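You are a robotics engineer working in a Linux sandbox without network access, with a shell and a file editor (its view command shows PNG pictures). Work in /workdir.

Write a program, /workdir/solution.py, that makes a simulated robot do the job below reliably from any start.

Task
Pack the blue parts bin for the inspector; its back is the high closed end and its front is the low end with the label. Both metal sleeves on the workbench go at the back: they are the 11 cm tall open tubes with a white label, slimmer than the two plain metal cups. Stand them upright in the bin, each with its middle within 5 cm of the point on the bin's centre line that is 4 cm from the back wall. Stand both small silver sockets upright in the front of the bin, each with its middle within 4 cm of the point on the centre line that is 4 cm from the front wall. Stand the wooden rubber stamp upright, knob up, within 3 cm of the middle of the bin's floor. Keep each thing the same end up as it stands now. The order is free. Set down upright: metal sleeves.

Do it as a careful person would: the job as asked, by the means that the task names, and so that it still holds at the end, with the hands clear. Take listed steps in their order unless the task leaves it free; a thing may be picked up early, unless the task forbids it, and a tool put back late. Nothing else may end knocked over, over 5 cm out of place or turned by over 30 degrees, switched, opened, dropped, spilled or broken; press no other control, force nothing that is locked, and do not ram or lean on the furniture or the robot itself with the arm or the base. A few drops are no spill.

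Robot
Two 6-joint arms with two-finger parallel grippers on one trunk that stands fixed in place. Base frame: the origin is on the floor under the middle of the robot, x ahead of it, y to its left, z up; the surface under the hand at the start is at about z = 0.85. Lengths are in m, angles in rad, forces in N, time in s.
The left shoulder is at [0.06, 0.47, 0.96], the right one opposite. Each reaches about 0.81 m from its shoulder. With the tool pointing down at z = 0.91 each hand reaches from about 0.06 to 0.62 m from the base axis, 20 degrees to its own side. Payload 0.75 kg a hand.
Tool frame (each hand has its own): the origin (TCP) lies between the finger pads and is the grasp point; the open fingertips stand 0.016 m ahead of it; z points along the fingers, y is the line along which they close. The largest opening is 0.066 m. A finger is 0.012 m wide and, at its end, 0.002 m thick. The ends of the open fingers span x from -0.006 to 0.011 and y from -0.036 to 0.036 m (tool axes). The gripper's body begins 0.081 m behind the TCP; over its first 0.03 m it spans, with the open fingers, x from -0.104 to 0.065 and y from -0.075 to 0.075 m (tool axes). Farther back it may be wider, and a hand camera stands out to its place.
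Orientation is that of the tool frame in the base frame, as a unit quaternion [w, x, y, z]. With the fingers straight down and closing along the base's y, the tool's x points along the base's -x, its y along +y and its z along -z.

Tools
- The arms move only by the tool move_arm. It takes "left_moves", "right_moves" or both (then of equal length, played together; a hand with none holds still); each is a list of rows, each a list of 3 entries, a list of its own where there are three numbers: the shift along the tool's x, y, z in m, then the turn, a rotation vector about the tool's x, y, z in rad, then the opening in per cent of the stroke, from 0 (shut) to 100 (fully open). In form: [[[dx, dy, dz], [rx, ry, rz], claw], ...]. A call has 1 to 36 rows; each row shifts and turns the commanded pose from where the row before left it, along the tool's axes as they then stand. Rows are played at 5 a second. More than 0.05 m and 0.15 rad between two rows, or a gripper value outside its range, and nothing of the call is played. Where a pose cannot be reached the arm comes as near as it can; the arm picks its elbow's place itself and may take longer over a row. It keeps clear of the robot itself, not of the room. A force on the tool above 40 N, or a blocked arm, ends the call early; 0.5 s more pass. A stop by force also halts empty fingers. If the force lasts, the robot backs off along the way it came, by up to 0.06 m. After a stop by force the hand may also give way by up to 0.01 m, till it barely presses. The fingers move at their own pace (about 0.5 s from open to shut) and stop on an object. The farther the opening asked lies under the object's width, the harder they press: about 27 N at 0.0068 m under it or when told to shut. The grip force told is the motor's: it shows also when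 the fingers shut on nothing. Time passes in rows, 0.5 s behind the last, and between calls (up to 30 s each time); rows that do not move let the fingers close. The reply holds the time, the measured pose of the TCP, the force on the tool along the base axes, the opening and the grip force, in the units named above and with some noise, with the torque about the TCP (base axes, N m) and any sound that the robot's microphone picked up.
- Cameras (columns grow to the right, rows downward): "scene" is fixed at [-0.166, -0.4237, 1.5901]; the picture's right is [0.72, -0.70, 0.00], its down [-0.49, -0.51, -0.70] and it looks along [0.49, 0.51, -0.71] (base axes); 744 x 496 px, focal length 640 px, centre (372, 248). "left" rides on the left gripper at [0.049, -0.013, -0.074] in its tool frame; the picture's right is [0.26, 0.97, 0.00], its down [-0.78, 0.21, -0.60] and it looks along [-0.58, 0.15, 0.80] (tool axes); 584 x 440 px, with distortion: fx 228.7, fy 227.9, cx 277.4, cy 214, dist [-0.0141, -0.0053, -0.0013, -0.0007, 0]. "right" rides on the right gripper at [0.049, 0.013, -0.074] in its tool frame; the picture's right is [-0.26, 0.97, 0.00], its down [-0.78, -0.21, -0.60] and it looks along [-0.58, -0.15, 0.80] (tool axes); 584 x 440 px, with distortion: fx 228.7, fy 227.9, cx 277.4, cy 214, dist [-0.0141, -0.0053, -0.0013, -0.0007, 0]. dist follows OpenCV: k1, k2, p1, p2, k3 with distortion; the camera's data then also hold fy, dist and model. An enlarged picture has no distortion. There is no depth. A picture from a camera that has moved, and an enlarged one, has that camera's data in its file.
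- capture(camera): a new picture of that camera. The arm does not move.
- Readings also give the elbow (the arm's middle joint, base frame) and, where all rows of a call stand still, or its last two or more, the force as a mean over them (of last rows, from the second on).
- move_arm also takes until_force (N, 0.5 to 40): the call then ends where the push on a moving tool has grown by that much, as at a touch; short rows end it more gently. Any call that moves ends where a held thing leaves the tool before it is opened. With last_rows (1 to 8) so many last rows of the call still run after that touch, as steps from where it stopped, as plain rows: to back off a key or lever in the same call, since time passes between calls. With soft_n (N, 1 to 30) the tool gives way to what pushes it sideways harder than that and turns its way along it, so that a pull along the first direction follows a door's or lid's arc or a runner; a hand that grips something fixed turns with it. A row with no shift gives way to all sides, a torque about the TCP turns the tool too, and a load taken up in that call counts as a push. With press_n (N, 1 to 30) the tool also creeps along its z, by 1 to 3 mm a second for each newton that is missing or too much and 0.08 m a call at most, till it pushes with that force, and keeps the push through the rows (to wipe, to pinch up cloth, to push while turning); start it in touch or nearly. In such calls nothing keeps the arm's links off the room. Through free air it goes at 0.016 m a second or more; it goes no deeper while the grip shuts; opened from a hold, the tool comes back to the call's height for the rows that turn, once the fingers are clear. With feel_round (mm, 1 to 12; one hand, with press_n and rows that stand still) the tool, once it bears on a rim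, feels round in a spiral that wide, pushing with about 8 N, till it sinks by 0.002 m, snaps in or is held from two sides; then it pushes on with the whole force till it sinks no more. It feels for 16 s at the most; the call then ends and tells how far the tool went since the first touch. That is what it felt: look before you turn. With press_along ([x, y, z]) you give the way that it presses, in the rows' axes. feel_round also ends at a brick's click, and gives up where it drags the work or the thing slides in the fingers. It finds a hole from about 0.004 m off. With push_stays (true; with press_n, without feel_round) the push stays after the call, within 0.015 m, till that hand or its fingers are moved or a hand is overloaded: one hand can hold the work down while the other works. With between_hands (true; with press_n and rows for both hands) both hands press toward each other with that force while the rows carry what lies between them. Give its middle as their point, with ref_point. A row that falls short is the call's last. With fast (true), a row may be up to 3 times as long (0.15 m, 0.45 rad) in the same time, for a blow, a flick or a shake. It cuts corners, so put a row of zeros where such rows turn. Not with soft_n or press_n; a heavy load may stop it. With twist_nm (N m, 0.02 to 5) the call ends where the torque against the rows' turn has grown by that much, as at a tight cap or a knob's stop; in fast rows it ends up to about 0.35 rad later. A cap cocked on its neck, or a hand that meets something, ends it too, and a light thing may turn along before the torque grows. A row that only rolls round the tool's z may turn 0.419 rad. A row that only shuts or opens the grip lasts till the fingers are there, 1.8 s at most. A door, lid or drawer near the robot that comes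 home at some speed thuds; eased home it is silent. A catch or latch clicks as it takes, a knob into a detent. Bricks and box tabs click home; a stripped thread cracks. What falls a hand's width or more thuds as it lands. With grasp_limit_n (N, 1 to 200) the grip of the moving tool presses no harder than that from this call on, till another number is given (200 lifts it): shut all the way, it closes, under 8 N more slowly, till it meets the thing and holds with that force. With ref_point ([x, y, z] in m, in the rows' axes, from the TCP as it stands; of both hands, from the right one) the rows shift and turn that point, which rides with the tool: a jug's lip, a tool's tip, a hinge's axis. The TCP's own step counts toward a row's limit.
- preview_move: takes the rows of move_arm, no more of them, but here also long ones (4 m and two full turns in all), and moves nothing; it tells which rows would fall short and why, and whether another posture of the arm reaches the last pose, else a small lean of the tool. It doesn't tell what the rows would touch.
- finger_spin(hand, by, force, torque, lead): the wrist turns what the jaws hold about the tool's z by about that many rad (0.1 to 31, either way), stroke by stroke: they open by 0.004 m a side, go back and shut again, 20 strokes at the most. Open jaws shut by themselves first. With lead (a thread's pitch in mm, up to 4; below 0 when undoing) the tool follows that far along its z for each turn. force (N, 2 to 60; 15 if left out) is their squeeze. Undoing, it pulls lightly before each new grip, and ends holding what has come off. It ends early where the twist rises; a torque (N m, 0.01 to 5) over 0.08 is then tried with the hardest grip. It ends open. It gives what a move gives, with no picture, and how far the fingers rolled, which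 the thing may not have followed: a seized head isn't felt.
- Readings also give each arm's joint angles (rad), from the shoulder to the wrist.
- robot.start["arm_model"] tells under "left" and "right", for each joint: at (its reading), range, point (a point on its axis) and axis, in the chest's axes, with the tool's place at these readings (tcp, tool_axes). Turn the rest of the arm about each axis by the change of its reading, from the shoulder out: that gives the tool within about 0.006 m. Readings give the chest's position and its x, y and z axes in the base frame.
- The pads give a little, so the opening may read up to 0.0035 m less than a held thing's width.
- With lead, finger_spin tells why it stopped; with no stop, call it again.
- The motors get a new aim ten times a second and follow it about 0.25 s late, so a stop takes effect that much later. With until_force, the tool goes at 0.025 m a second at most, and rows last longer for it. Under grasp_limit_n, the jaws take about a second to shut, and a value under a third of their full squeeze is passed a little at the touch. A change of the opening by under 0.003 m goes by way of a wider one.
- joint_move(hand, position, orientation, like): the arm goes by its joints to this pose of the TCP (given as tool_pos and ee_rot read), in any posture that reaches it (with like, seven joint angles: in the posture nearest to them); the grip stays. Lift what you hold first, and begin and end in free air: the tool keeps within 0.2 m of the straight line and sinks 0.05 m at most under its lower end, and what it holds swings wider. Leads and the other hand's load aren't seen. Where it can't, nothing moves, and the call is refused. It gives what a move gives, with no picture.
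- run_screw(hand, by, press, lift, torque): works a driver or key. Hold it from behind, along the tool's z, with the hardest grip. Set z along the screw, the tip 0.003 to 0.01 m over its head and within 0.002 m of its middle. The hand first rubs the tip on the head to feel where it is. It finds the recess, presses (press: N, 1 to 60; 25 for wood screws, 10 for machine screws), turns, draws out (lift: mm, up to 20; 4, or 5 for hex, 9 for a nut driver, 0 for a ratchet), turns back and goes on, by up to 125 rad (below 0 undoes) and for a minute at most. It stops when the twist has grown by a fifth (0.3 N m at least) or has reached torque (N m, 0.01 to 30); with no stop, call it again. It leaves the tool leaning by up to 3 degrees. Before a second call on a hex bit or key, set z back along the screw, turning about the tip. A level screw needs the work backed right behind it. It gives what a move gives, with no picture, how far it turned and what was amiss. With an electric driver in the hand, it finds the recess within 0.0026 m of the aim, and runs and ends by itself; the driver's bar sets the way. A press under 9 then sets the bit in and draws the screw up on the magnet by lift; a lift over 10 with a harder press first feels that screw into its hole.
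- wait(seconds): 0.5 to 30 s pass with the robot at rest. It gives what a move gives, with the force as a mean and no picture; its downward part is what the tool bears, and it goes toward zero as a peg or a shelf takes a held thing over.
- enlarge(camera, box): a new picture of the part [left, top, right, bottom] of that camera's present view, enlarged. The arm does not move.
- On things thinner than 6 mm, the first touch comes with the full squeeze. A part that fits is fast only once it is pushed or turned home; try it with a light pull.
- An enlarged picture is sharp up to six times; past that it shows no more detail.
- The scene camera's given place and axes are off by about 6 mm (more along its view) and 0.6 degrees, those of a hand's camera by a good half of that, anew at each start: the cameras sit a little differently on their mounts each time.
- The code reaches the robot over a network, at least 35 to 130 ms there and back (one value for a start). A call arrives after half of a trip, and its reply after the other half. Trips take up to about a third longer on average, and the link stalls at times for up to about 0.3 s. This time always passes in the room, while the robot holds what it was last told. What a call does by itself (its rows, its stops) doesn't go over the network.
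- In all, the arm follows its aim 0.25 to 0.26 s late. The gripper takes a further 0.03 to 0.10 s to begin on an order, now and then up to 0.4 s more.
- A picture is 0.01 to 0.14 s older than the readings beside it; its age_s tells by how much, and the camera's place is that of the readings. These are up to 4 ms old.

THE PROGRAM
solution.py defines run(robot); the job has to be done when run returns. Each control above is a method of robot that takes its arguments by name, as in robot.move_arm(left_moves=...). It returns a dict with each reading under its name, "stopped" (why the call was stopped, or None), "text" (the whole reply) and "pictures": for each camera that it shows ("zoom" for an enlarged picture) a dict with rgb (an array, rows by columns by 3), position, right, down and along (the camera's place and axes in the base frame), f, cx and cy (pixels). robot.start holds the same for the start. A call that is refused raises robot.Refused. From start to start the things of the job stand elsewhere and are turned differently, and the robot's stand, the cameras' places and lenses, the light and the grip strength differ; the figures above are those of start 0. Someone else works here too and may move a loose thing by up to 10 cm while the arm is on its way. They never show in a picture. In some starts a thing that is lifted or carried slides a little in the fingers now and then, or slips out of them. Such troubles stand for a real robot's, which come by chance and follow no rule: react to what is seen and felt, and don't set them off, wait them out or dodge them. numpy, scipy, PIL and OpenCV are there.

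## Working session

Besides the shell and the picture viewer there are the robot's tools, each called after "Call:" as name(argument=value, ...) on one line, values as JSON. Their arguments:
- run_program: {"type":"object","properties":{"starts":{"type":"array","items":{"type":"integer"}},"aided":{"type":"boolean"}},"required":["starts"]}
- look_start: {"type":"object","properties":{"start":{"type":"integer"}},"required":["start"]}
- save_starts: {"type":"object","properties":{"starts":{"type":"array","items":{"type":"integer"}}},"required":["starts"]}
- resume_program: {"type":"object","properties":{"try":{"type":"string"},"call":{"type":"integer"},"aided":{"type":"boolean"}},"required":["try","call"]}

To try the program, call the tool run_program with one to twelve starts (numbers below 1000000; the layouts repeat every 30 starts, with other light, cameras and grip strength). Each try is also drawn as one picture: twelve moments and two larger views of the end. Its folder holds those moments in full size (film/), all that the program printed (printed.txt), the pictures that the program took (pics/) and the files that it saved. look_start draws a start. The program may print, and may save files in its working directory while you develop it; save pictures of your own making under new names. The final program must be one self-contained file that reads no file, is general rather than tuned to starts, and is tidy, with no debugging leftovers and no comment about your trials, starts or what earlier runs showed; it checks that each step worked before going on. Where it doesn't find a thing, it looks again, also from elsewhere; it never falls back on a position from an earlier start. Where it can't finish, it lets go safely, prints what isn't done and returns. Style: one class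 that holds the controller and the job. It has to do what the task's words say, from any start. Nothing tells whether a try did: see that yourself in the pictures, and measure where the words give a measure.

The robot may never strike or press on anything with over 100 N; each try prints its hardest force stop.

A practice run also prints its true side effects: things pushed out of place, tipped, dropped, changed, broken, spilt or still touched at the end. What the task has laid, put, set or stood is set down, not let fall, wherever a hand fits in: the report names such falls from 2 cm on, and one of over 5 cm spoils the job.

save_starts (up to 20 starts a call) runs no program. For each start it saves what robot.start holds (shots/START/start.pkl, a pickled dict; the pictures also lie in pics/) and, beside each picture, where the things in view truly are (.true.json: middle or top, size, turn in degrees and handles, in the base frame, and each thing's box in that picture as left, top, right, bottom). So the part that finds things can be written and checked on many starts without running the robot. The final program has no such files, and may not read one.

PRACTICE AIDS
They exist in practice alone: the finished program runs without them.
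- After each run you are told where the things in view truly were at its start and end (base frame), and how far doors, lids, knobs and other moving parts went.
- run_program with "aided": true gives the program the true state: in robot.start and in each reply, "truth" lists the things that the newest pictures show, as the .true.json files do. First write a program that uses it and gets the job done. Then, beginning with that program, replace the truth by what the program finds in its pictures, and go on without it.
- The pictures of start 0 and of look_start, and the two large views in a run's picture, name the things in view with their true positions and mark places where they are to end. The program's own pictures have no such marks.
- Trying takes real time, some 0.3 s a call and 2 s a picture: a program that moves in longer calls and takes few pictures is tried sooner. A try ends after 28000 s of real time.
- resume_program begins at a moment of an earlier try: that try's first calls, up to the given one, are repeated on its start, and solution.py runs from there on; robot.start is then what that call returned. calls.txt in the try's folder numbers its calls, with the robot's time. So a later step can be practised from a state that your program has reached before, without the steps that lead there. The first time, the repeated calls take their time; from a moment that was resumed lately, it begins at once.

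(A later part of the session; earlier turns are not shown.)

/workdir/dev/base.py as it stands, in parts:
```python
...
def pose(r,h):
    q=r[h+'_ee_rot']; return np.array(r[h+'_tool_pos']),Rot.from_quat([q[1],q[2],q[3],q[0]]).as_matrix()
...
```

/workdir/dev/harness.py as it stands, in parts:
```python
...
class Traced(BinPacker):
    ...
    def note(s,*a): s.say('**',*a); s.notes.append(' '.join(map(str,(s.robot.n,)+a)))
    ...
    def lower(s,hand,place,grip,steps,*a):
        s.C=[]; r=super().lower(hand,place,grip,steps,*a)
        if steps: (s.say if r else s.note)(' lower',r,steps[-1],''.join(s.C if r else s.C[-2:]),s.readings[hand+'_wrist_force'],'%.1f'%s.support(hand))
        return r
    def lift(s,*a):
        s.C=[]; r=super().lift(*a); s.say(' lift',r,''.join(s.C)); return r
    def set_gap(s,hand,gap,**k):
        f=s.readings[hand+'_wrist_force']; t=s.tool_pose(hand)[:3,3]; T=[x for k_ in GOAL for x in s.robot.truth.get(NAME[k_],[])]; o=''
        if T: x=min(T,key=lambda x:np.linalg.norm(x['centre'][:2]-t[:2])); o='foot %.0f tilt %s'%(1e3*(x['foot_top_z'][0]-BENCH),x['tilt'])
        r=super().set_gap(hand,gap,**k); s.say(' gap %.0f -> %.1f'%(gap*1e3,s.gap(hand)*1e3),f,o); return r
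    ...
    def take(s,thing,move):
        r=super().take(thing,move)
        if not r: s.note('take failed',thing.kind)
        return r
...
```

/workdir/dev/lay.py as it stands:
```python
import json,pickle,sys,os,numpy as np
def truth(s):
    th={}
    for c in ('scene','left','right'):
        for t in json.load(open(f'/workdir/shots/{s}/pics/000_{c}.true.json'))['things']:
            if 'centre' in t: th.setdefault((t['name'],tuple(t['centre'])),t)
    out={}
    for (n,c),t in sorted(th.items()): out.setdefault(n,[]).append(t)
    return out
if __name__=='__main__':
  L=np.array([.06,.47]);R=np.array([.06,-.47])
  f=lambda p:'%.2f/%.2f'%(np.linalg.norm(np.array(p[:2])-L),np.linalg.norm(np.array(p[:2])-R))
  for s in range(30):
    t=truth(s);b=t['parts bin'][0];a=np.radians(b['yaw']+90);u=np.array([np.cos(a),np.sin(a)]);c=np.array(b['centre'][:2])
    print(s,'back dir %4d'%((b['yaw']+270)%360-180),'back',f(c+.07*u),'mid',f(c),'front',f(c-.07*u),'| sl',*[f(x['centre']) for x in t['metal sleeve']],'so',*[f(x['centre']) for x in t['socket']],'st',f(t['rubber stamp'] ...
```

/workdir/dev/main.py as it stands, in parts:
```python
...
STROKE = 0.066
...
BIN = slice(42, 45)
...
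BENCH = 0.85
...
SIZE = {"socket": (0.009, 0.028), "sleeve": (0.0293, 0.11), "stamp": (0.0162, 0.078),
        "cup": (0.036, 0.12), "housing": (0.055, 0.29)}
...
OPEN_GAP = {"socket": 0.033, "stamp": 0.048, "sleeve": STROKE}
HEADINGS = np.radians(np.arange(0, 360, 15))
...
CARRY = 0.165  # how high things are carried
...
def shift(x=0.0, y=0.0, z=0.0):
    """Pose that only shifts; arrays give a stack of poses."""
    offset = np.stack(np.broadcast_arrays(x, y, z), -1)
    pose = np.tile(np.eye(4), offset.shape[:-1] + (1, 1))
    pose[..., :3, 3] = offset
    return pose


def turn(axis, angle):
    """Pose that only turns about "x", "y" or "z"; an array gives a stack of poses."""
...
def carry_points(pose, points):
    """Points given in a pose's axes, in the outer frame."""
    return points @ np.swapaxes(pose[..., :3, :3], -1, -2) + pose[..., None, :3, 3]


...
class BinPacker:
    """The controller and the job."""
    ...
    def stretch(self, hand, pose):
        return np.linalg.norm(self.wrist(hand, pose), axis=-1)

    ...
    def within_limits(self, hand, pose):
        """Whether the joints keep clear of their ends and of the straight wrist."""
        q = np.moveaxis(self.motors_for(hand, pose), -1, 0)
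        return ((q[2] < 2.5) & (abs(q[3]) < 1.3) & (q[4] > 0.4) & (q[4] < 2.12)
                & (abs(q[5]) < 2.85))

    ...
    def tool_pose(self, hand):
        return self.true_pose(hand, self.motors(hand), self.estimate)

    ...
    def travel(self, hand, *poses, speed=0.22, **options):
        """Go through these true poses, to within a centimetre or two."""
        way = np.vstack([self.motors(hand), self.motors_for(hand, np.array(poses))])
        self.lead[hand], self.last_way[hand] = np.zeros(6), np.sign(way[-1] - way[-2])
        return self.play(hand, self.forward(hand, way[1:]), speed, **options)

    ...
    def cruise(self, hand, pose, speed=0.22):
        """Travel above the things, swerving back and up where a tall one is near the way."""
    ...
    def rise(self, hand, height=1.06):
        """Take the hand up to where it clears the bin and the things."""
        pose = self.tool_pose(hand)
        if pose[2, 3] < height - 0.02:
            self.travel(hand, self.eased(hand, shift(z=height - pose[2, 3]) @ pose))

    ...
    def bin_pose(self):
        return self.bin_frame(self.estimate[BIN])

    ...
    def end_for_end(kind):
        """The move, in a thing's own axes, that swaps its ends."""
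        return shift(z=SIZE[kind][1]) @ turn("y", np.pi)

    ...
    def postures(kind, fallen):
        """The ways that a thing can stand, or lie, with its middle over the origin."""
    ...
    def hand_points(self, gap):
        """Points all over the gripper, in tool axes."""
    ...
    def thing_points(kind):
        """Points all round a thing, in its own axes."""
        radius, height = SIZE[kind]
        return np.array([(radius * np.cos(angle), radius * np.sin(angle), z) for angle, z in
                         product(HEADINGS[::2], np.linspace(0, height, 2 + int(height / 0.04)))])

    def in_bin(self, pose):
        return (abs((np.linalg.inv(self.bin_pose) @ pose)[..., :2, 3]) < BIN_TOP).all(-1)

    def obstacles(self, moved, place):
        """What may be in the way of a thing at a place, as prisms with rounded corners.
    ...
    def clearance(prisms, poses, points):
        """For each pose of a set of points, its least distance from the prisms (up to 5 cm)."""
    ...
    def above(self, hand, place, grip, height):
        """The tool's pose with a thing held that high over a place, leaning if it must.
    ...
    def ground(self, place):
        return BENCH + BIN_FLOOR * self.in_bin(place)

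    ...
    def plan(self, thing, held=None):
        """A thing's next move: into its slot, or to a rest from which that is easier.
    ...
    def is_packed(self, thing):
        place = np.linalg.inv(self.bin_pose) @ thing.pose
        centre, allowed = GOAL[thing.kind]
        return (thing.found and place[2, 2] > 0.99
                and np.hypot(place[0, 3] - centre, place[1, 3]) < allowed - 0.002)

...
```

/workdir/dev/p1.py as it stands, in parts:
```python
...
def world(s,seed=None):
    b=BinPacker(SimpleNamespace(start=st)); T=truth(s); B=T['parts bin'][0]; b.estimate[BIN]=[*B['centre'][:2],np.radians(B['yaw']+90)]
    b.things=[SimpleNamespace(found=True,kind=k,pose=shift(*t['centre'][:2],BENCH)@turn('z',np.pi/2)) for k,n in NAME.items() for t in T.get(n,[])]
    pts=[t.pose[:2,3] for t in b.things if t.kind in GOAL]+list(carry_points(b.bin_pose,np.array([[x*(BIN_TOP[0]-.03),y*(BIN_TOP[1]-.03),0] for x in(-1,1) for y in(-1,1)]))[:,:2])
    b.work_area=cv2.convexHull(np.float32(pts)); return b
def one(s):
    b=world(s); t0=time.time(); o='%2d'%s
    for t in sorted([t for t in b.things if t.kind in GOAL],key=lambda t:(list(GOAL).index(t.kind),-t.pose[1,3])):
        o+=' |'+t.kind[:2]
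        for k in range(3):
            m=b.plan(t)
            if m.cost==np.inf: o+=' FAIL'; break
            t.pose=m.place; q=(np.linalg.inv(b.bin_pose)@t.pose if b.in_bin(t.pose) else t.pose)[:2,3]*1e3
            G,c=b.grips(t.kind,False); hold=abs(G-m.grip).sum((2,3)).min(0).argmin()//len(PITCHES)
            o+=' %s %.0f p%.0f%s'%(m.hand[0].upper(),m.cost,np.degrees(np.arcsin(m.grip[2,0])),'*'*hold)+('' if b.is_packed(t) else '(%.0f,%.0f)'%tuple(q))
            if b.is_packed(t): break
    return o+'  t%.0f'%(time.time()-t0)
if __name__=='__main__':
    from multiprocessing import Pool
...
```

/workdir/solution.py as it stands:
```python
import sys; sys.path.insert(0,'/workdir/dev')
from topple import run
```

```bash
cd /workdir && time python dev/p1.py; cat dev/rec.py dev/lg.sh
```

```text
 0 |so R 15 p-9 |so R 2 p-4 |st L 9 p22* |sl R 10 p-35* |sl R 5 p0*  t5
 1 |so L 3 p-14 |so R 1 p-4 |st L 3 p13 |sl L 7 p-35* |sl R 5 p13*  t3
 2 |so R 3 p-9 |so R 1 p-4 |st L 5 p22 |sl L 8 p35* |sl R 5 p-27*  t3
 3 |so L 14 p13(300,60) R 2 p-9 |so R 1 p-4 |st R 10 p22 |sl R 9 p-20* |sl R 5 p0*  t6
 4 |so R 14 p-20(330,-300) R 1 p-4 |so R 1 p-9 |st L 13 p-4(270,30) R 2 p0 |sl R 6 p22* |sl R 5 p13*  t8
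 5 |so R 1 p-9 |so R 2 p-4 |st L 12 p-4(300,30) R 3 p0 |sl R 7 p-27 |sl R 5 p13*  t5
 6 |so R 2 p-14 |so R 1 p-9 |st R 5 p22 |sl R 4 p22 |sl R 5 p13*  t2
 7 |so L 20 p-14(20,-28) R 1 p-9 |so R 3 p-14 |st L 5 p13 |sl L 6 p0* |sl R 5 p-27*  t5
 8 |so L 2 p-14 |so R 1 p-4 |st L 3 p13 |sl L 6 p-27 |sl R 5 p-27*  t3
 9 |so R 9 p-9* |so R 1 p-4 |st L 12 p22* |sl L 7 p35* |sl R 5 p13*  t5
10 |so R 2 p-14 |so R 1 p-4 |st L 10 p22* |sl L 7 p-35* |sl R 5 p13*  t5
11 |so R 2 p-14 |so R 1 p-4 |st L 14 p-9(300,30) R 5 p-4 |sl L 14 p0(300,90) R 4 p22 |sl R 6 p0*  t7
12 |so R 23 p-55(270,60) R 3 p-9 |so R 2 p-4 |st R 9 p22 |sl R 5 p22* |sl R 5 p13*  t5
13 |so L 15 p-20(300,90) R 4 p-14 |so R 1 p-4 |st L 7 p22 |sl L 7 p35* |sl R 5 p13*  t6
14 |so R 5 p-14 |so R 1 p-4 |st L 15 p-9(270,60) R 5 p0 |sl L 14 p0(270,90) R 4 p22 |sl R 6 p0*  t8
15 |so R 3 p-9 |so R 2 p0 |st L 13 p-14(360,0) R 3 p0 |sl L 13 p0(330,60) R 4 p22 |sl R 5 p13*  t9
16 |so L 1 p-4 |so R 2 p-9 |st L 2 p13 |sl L 5 p-27 |sl R 5 p-27*  t3
17 |so R 18 p-45(360,-300) R 3 p-9 |so R 2 p0 |st L 26 p0(360,180) R 22 p55(360,-330) R 2 p7 |sl L 10 p-20** |sl R 7 p-27*  t8
18 |so L 25 p-14(20,28) R 2 p-9 |so R 1 p-4 |st L 9 p22* |sl L 7 p35* |sl R 5 p13*  t5
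19 |so R 1 p-4 |so R 1 p-9 |st L 12 p-4(300,30) R 3 p3 |sl R 7 p-35* |sl R 5 p13*  t5
20 |so R 5 p-14 |so R 1 p-4 |st L 12 p-9(300,30) R 3 p3 |sl R 8 p-27 |sl R 5 p13*  t5
21 |so R 2 p-14 |so R 1 p-9 |st L 11 p0(330,30) R 3 p7 |sl R 5 p22* |sl R 5 p13*  t5
22 |so R 2 p-14 |so R 3 p-14 |st L 13 p-9(300,30) R 3 p0 |sl R 9 p-27* |sl R 5 p13*  t5
23 |so L 6 p-9 |so R 1 p-9 |st L 3 p13 |sl L 6 p-27 |sl R 5 p13*  t3
24 |so R 14 p22(360,-270) R 2 p-4 |so R 1 p-9 |st L 15 p22(270,30) R 3 p0 |sl R 5 p22* |sl R 5 p13*  t8
25 |so R 2 p0 |so R 2 p-4 |st R 6 p13 |sl R 6 p-27 |sl R 5 p13*  t3
26 |so R 2 p-14 |so R 2 p-14 |st L 11 p3(330,0) R 1 p-4 |sl R 4 p22 |sl R 5 p13*  t5
27 |so R 15 p22(420,-330) R 2 p-14 |so R 1 p-14 |st L 18 p-9(300,60) R 10 p22* |sl L 9 p-20** |sl R 6 p0*  t7
28 |so R 6 p-9 |so R 1 p-9 |st L 13 p-4(300,30) R 4 p0 |sl R 7 p-35* |sl R 5 p13*  t5
29 |so L 3 p-14 |so R 1 p-9 |st L 1 p7 |sl L 3 p22 |sl R 5 p-27*  t3
"""dev only: records every call; fake robot for kinematic checks"""
import pickle,numpy as np,cv2,time
class Rec:
    def __init__(s,robot): s.r=robot; s.start=robot.start; s.Refused=robot.Refused; s.f=open('calls.pkl','wb'); s.n=0; s.truth={}; s.notes=[]; s.put('start',{},robot.start)
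    def put(s,name,kw,r):
        r=dict(r); r['pictures']={k:{a:b for a,b in p.items() if a!='rgb'} for k,p in r.get('pictures',{}).items()}
        pickle.dump((name,kw,r),s.f); s.f.flush()
    def __getattr__(s,name):
        def f(**kw):
            r=getattr(s.r,name)(**kw); s.n+=1; s.put(name,kw,r); s.last=r; s.truth.update(things(r.get('truth',[])))
            if name in('move_arm','wait'):
                extra=[l for l in r['text'].split('\n') if not l.startswith(('time','left_','right_','chest','left joints','right joints','head pan','stops so far'))]
                if extra or r['stopped']: print('  !! call',s.n,'t',r['time'],extra); s.notes.append('%d %s'%(s.n,' '.join(extra)[:75]))
            return r
        return f
def load(run,pics=True):
    import glob
    out=[]
    with open(run+'/calls.pkl','rb') as f:
        while True:
            try: out.append(pickle.load(f))
            except EOFError: break
    files=[f for f in sorted(glob.glob(run+'/pics/*.png')) if not f.split('/')[-1].startswith('000')]
    k=0
    for i,(n,kw,r) in enumerate(out):
        for c,p in r['pictures'].items():
            if i==0: p['file']=f'{run}/pics/000_{c}.png'
            else: p['file']=files[k]; k+=1
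            if pics: p['rgb']=cv2.imread(p['file'])[...,::-1].copy()
    return out
def things(tr):
    out={}
    for t in tr:
        if 'centre' in t: out.setdefault(t['name'],[]).append(t)
    return out
def first_views(run):
    V=pickle.load(open(run+'/first.pkl','rb'))
    for v in V: v.rgb=v.rgb.astype(np.float32); v.free=v.free.astype(np.float32)
    return V
# lg.sh run from to
awk -v a=$2 -v b=$3 '{ if (match($0,/^\[[0-9]+/)) n=substr($0,2,RLENGTH-1)+0; if (n>=a && n<=b) print }' /workdir/runs/$1/log.txt | cut -c1-${4:-230}
real	1m20.473s
user	2m19.893s
sys	0m15.232s
```

```bash
cd /workdir && cp dev/main.py solution.py && python -c "import solution"
```

```text
(no output)
```

Call:
run_program(starts=[12,18])

```text
start 12: the program ran to its end; ended at 432 s after 300 calls; force stops 0; side effects: none; picture: runs/016_start12/film.png
truly, at the start (base frame, m): socket middle [0.295, 0.005, 0.864], turned 18.0 degrees; parts bin top [0.37, -0.1, 0.854], turned -90.0 degrees; socket middle [0.294, -0.258, 0.864], turned 102.0 degrees; rubber stamp middle [0.271, 0.132, 0.889], turned -90.0 degrees; metal sleeve middle [0.359, 0.037, 0.905], turned 9.0 degrees; metal sleeve middle [0.394, -0.307, 0.905], turned -11.0 degrees; parts bin middle [0.37, -0.1, 0.912], turned -90.0 degrees; scouring pad middle [0.545, -0.255, 0.855]; filter housing middle [0.605, 0.165, 0.995], turned -86.0 degrees; dust cap middle [0.57, -0.53, 0.858], turned -90.0 degrees; filter bowl middle [0.54, 0.375, 0.91], turned -90.0 degrees
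truly, at the end (base frame, m): socket middle [0.31, -0.127, 0.868], turned -34.0 degrees; parts bin top [0.366, -0.1, 0.854], turned -90.0 degrees; socket middle [0.31, -0.085, 0.868], turned -108.0 degrees; rubber stamp middle [0.359, -0.087, 0.893], turned -59.0 degrees; metal sleeve middle [0.412, -0.065, 0.909], turned -5.0 degrees; metal sleeve middle [0.41, -0.134, 0.909], turned 3.0 degrees; dust cap middle [0.57, -0.53, 0.858], turned -90.0 degrees
truly, parts that move: sander trigger turns from 0 (shut) to 6 (open) degrees: -0 at the start, -0 to -0 on the way, -0 at the end
The bin is packed.

start 18: the program ran to its end; ended at 473 s after 327 calls; force stops 0; side effects: none; picture: runs/016_start18/film.png
truly, at the start (base frame, m): socket middle [0.334, 0.088, 0.864], turned -162.0 degrees; parts bin top [0.371, -0.057, 0.854], turned 74.0 degrees; socket middle [0.316, -0.302, 0.864], turned 52.0 degrees; rubber stamp middle [0.299, 0.186, 0.889], turned -90.0 degrees; metal sleeve middle [0.456, 0.098, 0.905], turned -22.0 degrees; metal sleeve middle [0.466, -0.312, 0.905], turned 108.0 degrees; parts bin middle [0.371, -0.057, 0.912], turned 74.0 degrees; scouring pad middle [0.595, -0.205, 0.855]; filter housing middle [0.655, 0.215, 0.995], turned -86.0 degrees
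truly, at the end (base frame, m): socket middle [0.422, -0.086, 0.868], turned -166.0 degrees; parts bin top [0.371, -0.057, 0.854], turned 74.0 degrees; socket middle [0.432, -0.05, 0.868], turned 66.0 degrees; rubber stamp middle [0.377, -0.07, 0.893], turned -106.0 degrees; metal sleeve middle [0.318, -0.08, 0.909], turned -53.0 degrees; metal sleeve middle [0.34, -0.011, 0.909], turned 152.0 degrees; dust cap middle [0.62, -0.48, 0.858], turned -90.0 degrees
truly, parts that move: sander trigger turns from 0 (shut) to 6 (open) degrees: -0 at the start, -0 to -0 on the way, -0 at the end
The bin is packed.
```

View /workdir/runs/016_start12/film.png

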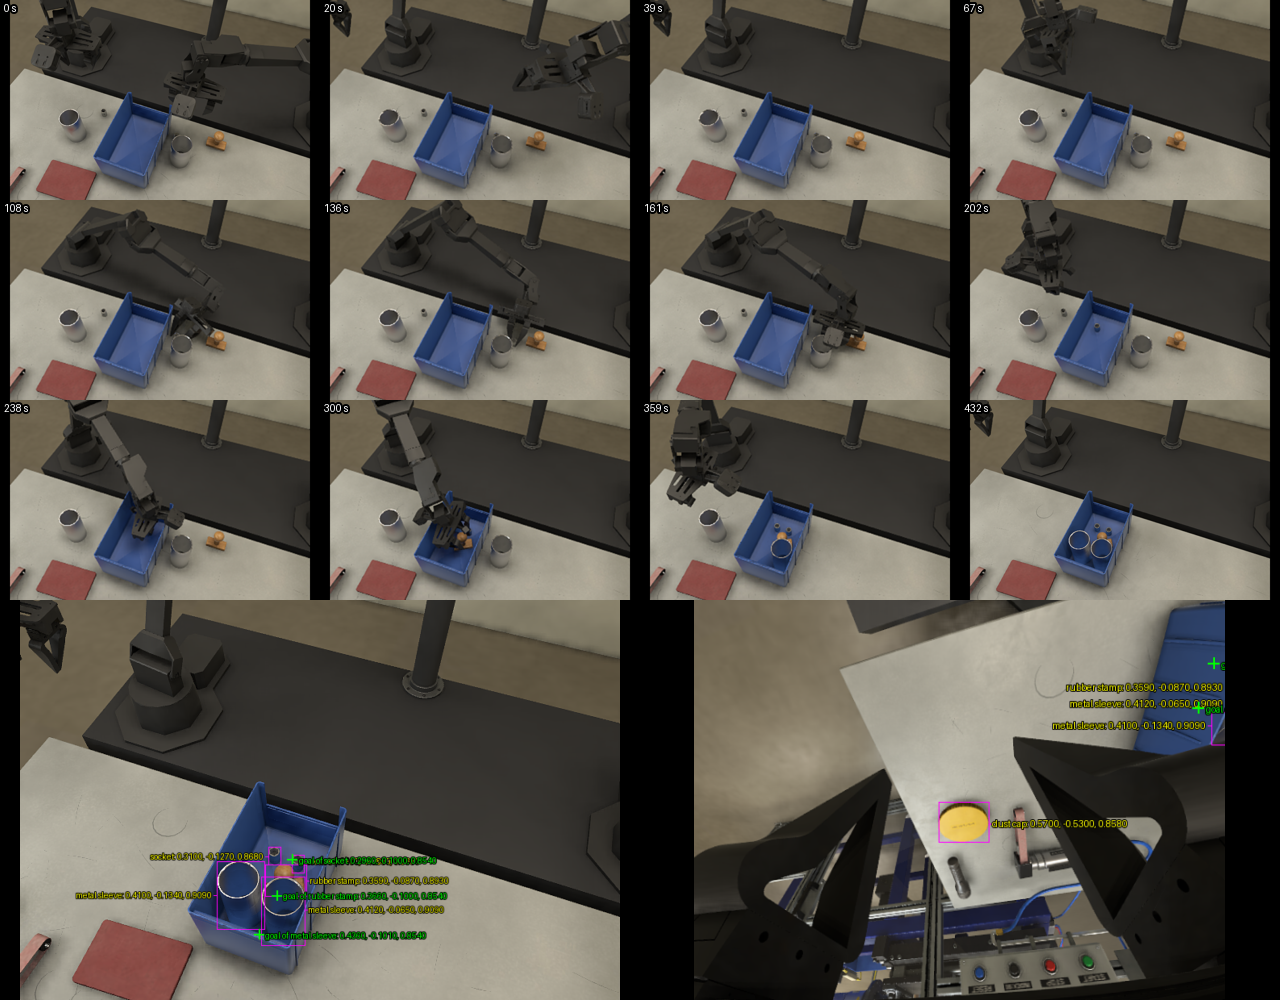

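```bash
cd /workdir && ls runs/016_start12 && head -30 runs/016_start12/calls.txt | cut -c1-250; cp dev/main.py dev/good_016.py
```

```text
calls.txt
film
film.png
pics
printed.txt
solution.py
1 3.4 s move_arm
2 5.7 s move_arm
3 5.8 s capture
4 8.6 s move_arm
5 8.7 s capture
6 10.9 s move_arm
7 11.0 s capture
8 12.7 s move_arm
9 12.8 s capture
10 15.4 s move_arm
11 15.5 s capture
12 19.7 s move_arm
13 19.8 s capture
14 22.9 s move_arm
15 22.9 s capture
16 26.0 s move_arm
17 26.1 s capture
18 29.5 s move_arm
19 29.6 s capture
20 32.2 s move_arm
21 32.3 s capture
22 36.2 s move_arm
23 36.3 s capture
24 39.0 s move_arm
25 42.0 s move_arm
26 42.1 s capture
27 44.3 s move_arm
28 44.4 s capture
29 46.0 s move_arm
30 46.1 s capture
```

```bash
cd /workdir && cat > dev/p2.py <<'EOF'
from p1 import *
def chain(b,t):
    o=''
    for k in range(5):
        m=b.plan(t)
        if m.cost==np.inf: return o+' FAIL'
        sl=[np.degrees(np.arccos(-(p@m.grip)[2,2])) for p in (t.pose,m.place)]
        t.pose=m.place; q=(np.linalg.inv(b.bin_pose)@t.pose if b.in_bin(t.pose) else t.pose)[:2,3]*1e3
        o+=' %s %.0f s%.0f>%.0f up%.0f'%(m.hand[0].upper(),m.cost,*sl,t.pose[2,2])+('' if b.is_packed(t) else '(%.0f,%.0f)'%tuple(q))
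        if b.is_packed(t): return o
    return o+' LOOP'
def two(a):
    s,kind,mode=a; b=world(s); rng=np.random.default_rng(s); t0=time.time()
    P=sorted([t for t in b.things if t.kind in GOAL],key=lambda t:(list(GOAL).index(t.kind),-t.pose[1,3]))
    T=[t for t in P if t.kind==kind]; t=T[rng.integers(len(T))]
    for u in P:
        if u is t: break
        chain(b,u)
    if mode=='inv': t.pose=t.pose@b.end_for_end(kind)
    else:
        for _ in range(500):
            c=t.pose[:2,3]+rng.normal(0,.03,2) if mode=='lie' else (b.bin_pose@shift(GOAL[kind][0]*.7))[:2,3]+rng.normal(0,.03,2)
            po=b.postures(kind,True); p=shift(*c); p[2,3]=b.ground(p); p=p@turn('z',rng.uniform(0,7))@po[rng.integers(len(po))]
            if b.in_bin(p)==(mode=='bin') and b.clearance(b.obstacles(t,p),p[None],b.thing_points(kind))>0.001 and c[0]>.24: break
        t.pose=p
    return '%2d %s %s'%(s,kind,mode)+chain(b,t)+'  t%.0f'%(time.time()-t0)
if __name__=='__main__':
    from multiprocessing import Pool
    for o in Pool(2).imap(two,[(s,k,m) for k in sys.argv[1].split(',') for m in sys.argv[2].split(',') for s in range(*map(int,sys.argv[3].split(',')))]): print(o,flush=True)
EOF
time python dev/p2.py socket,sleeve,stamp lie 0,30,3
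```

```text
 0 socket lie R 38 s30>15 up0(288,-293) R 23 s50>40 up1(300,-300) R 4 s14>14 up1  t13
 3 socket lie R 30 s0>0 up0(342,-367) R 21 s50>40 up1(390,-270) R 1 s4>4 up1  t14
 6 socket lie L 115 s30>15 up0(344,0) R 21 s50>40 up1(450,-270) R 2 s14>14 up1  t8
 9 socket lie FAIL  t5
12 socket lie FAIL  t6
15 socket lie R 37 s15>15 up0(312,-337) R 23 s50>40 up1(300,-330) R 3 s0>0 up1  t14
18 socket lie R 23 s40>50 up1(360,-240) R 1 s4>4 up1  t8
21 socket lie L 35 s15>0 up0(330,194) R 19 s50>40 up1(360,-360) R 1 s9>9 up1  t14
24 socket lie FAIL  t4
27 socket lie L 31 s45>45 up1(300,60) R 6 s14>14 up1  t5
 0 sleeve lie R 31 s15>0 up0(252,-327) R 22 s35>55 up1(360,-240) R 5 s0>0 up1  t11
 3 sleeve lie R 19 s50>40 up1(480,-240) R 5 s0>0 up1  t8
 6 sleeve lie L 24 s20>20 up0(385,90) R 8 s55>35 up1  t5
 9 sleeve lie L 18 s40>50 up1(330,60) R 5 s22>22 up1  t9
12 sleeve lie R 26 s20>20 up0(363,-222) R 15 s55>35 up1  t11
15 sleeve lie R 30 s20>20 up0(348,-357) R 18 s55>35 up1(330,-300) R 5 s13>13 up1  t20
18 sleeve lie R 24 s20>20 up0(422,-252) R 17 s55>35 up1  t14
21 sleeve lie L 21 s25>20 up0(330,235) R 13 s55>35 up1  t19
24 sleeve lie L 28 s30>0 up0(348,148) R 8 s55>35 up1  t11
27 sleeve lie L 18 s45>45 up1(330,90) R 6 s22>22 up1  t11
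 0 stamp lie L 59 s20>20 up0(334,140) R 29 s50>40 up1(300,-300) R 3 s13>13 up1  t10
 3 stamp lie FAIL  t7
 6 stamp lie L 33 s52>55 up1(330,30) R 3 s7>7 up1  t4
 9 stamp lie FAIL  t5
12 stamp lie L 57 s20>20 up0(309,60) R 29 s55>35 up1(300,-240) R 2 s4>4 up1  t10
15 stamp lie L 23 s50>55 up1(270,60) R 3 s3>3 up1  t6
18 stamp lie L 55 s0>0 up0(334,200) R 28 s50>40 up1(330,-270) R 1 s0>0 up1  t12
21 stamp lie L 29 s55>35 up1(330,30) R 3 s9>9 up1  t7
24 stamp lie R 51 s52>40 up1(360,-270) R 2 s3>3 up1  t7
27 stamp lie L 41 s52>55 up1(300,90) R 10 s14>14 up1  t7
real	2m26.141s
user	4m44.313s
sys	0m1.822s
```

```bash
cd /workdir && cat > dev/topple.py <<'EOF'
"""dev only: lets things fall over on purpose, to practise finding and righting them"""
from harness import *
import harness
def topple(s,thing,rng,into_bin):
    move=s.plan(thing)
    if move.cost==np.inf: return
    hand=move.hand
    if not s.take(thing,move): s.lift(hand,thing.pose,move.grip); return
    base=thing.pose
    if into_bin:
        s.lift(hand,base,move.grip); base=move.place.copy()
        if s.in_bin(base): base[:2,3]=.5*(base[:2,3]+s.estimate[BIN][:2])
        s.cruise(hand,s.above(hand,base,move.grip,CARRY)); s.lower(hand,base,move.grip,(.13,.1,.07))
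    else: s.lift(hand,base,move.grip,.07)
    opts=[]
    for tilt in ((1.25,1.,.8) if thing.kind=='stamp' else (.8,.6,.45,.3,0)):
      for ang in rng.permutation(HEADINGS):
        place=shift(z=.02+SIZE[thing.kind][0]*.7)@base@turn('z',ang)@turn('x',tilt)@turn('z',-ang); pose=place@move.grip
        room=s.clearance(s.obstacles(thing,base),np.array([pose,shift(z=.06)@pose]),s.hand_points(OPEN_GAP[thing.kind])).min()
        low=carry_points(pose,s.hand_points(STROKE))[:,2].min()-BENCH
        if s.within_limits(hand,pose) and s.stretch(hand,pose)<.585 and room>.005 and low>.01 and place[0,2]>-.25 and (thing.kind!='stamp' or abs(np.cos(ang))>.8): opts.append((pose,place))
    if opts: s.travel(hand,opts[0][0],speed=.08)
    thing.pose=s.tool_pose(hand)@np.linalg.inv(move.grip)
    s.set_gap(hand,OPEN_GAP[thing.kind]); s.rise(hand); thing.found=False; s.note('toppled',thing.kind,into_bin); return True
SCEN=[[('socket',0)],[('sleeve',0)],[('stamp',0)],[('socket',1)],[('socket',0),('socket',0)]]
old_step=Traced.step
def transfer(s,thing,move):
    if not hasattr(s,'todo'):
        n=int(np.asarray(s.robot.start['pictures']['scene']['rgb']).sum())
        try: n=int(os.getcwd().split('start')[-1])
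        except ValueError: s.note(os.getcwd())
        s.rng=np.random.default_rng(n); s.todo=list(SCEN[n%len(SCEN)])
    for k in s.todo:
        if k[0]==thing.kind and not getattr(thing,'dropped',0) and (not k[1] or s.in_bin(move.place)):
            if topple(s,thing,s.rng,k[1]): s.todo.remove(k); thing.dropped=True
            return
    BinPacker.transfer(s,thing,move)
Traced.transfer=transfer
run=harness.run
EOF
printf "import sys; sys.path.insert(0,'/workdir/dev')\nfrom topple import run\n" > solution.py; python -c "import solution"
```

```text
(no output)
```

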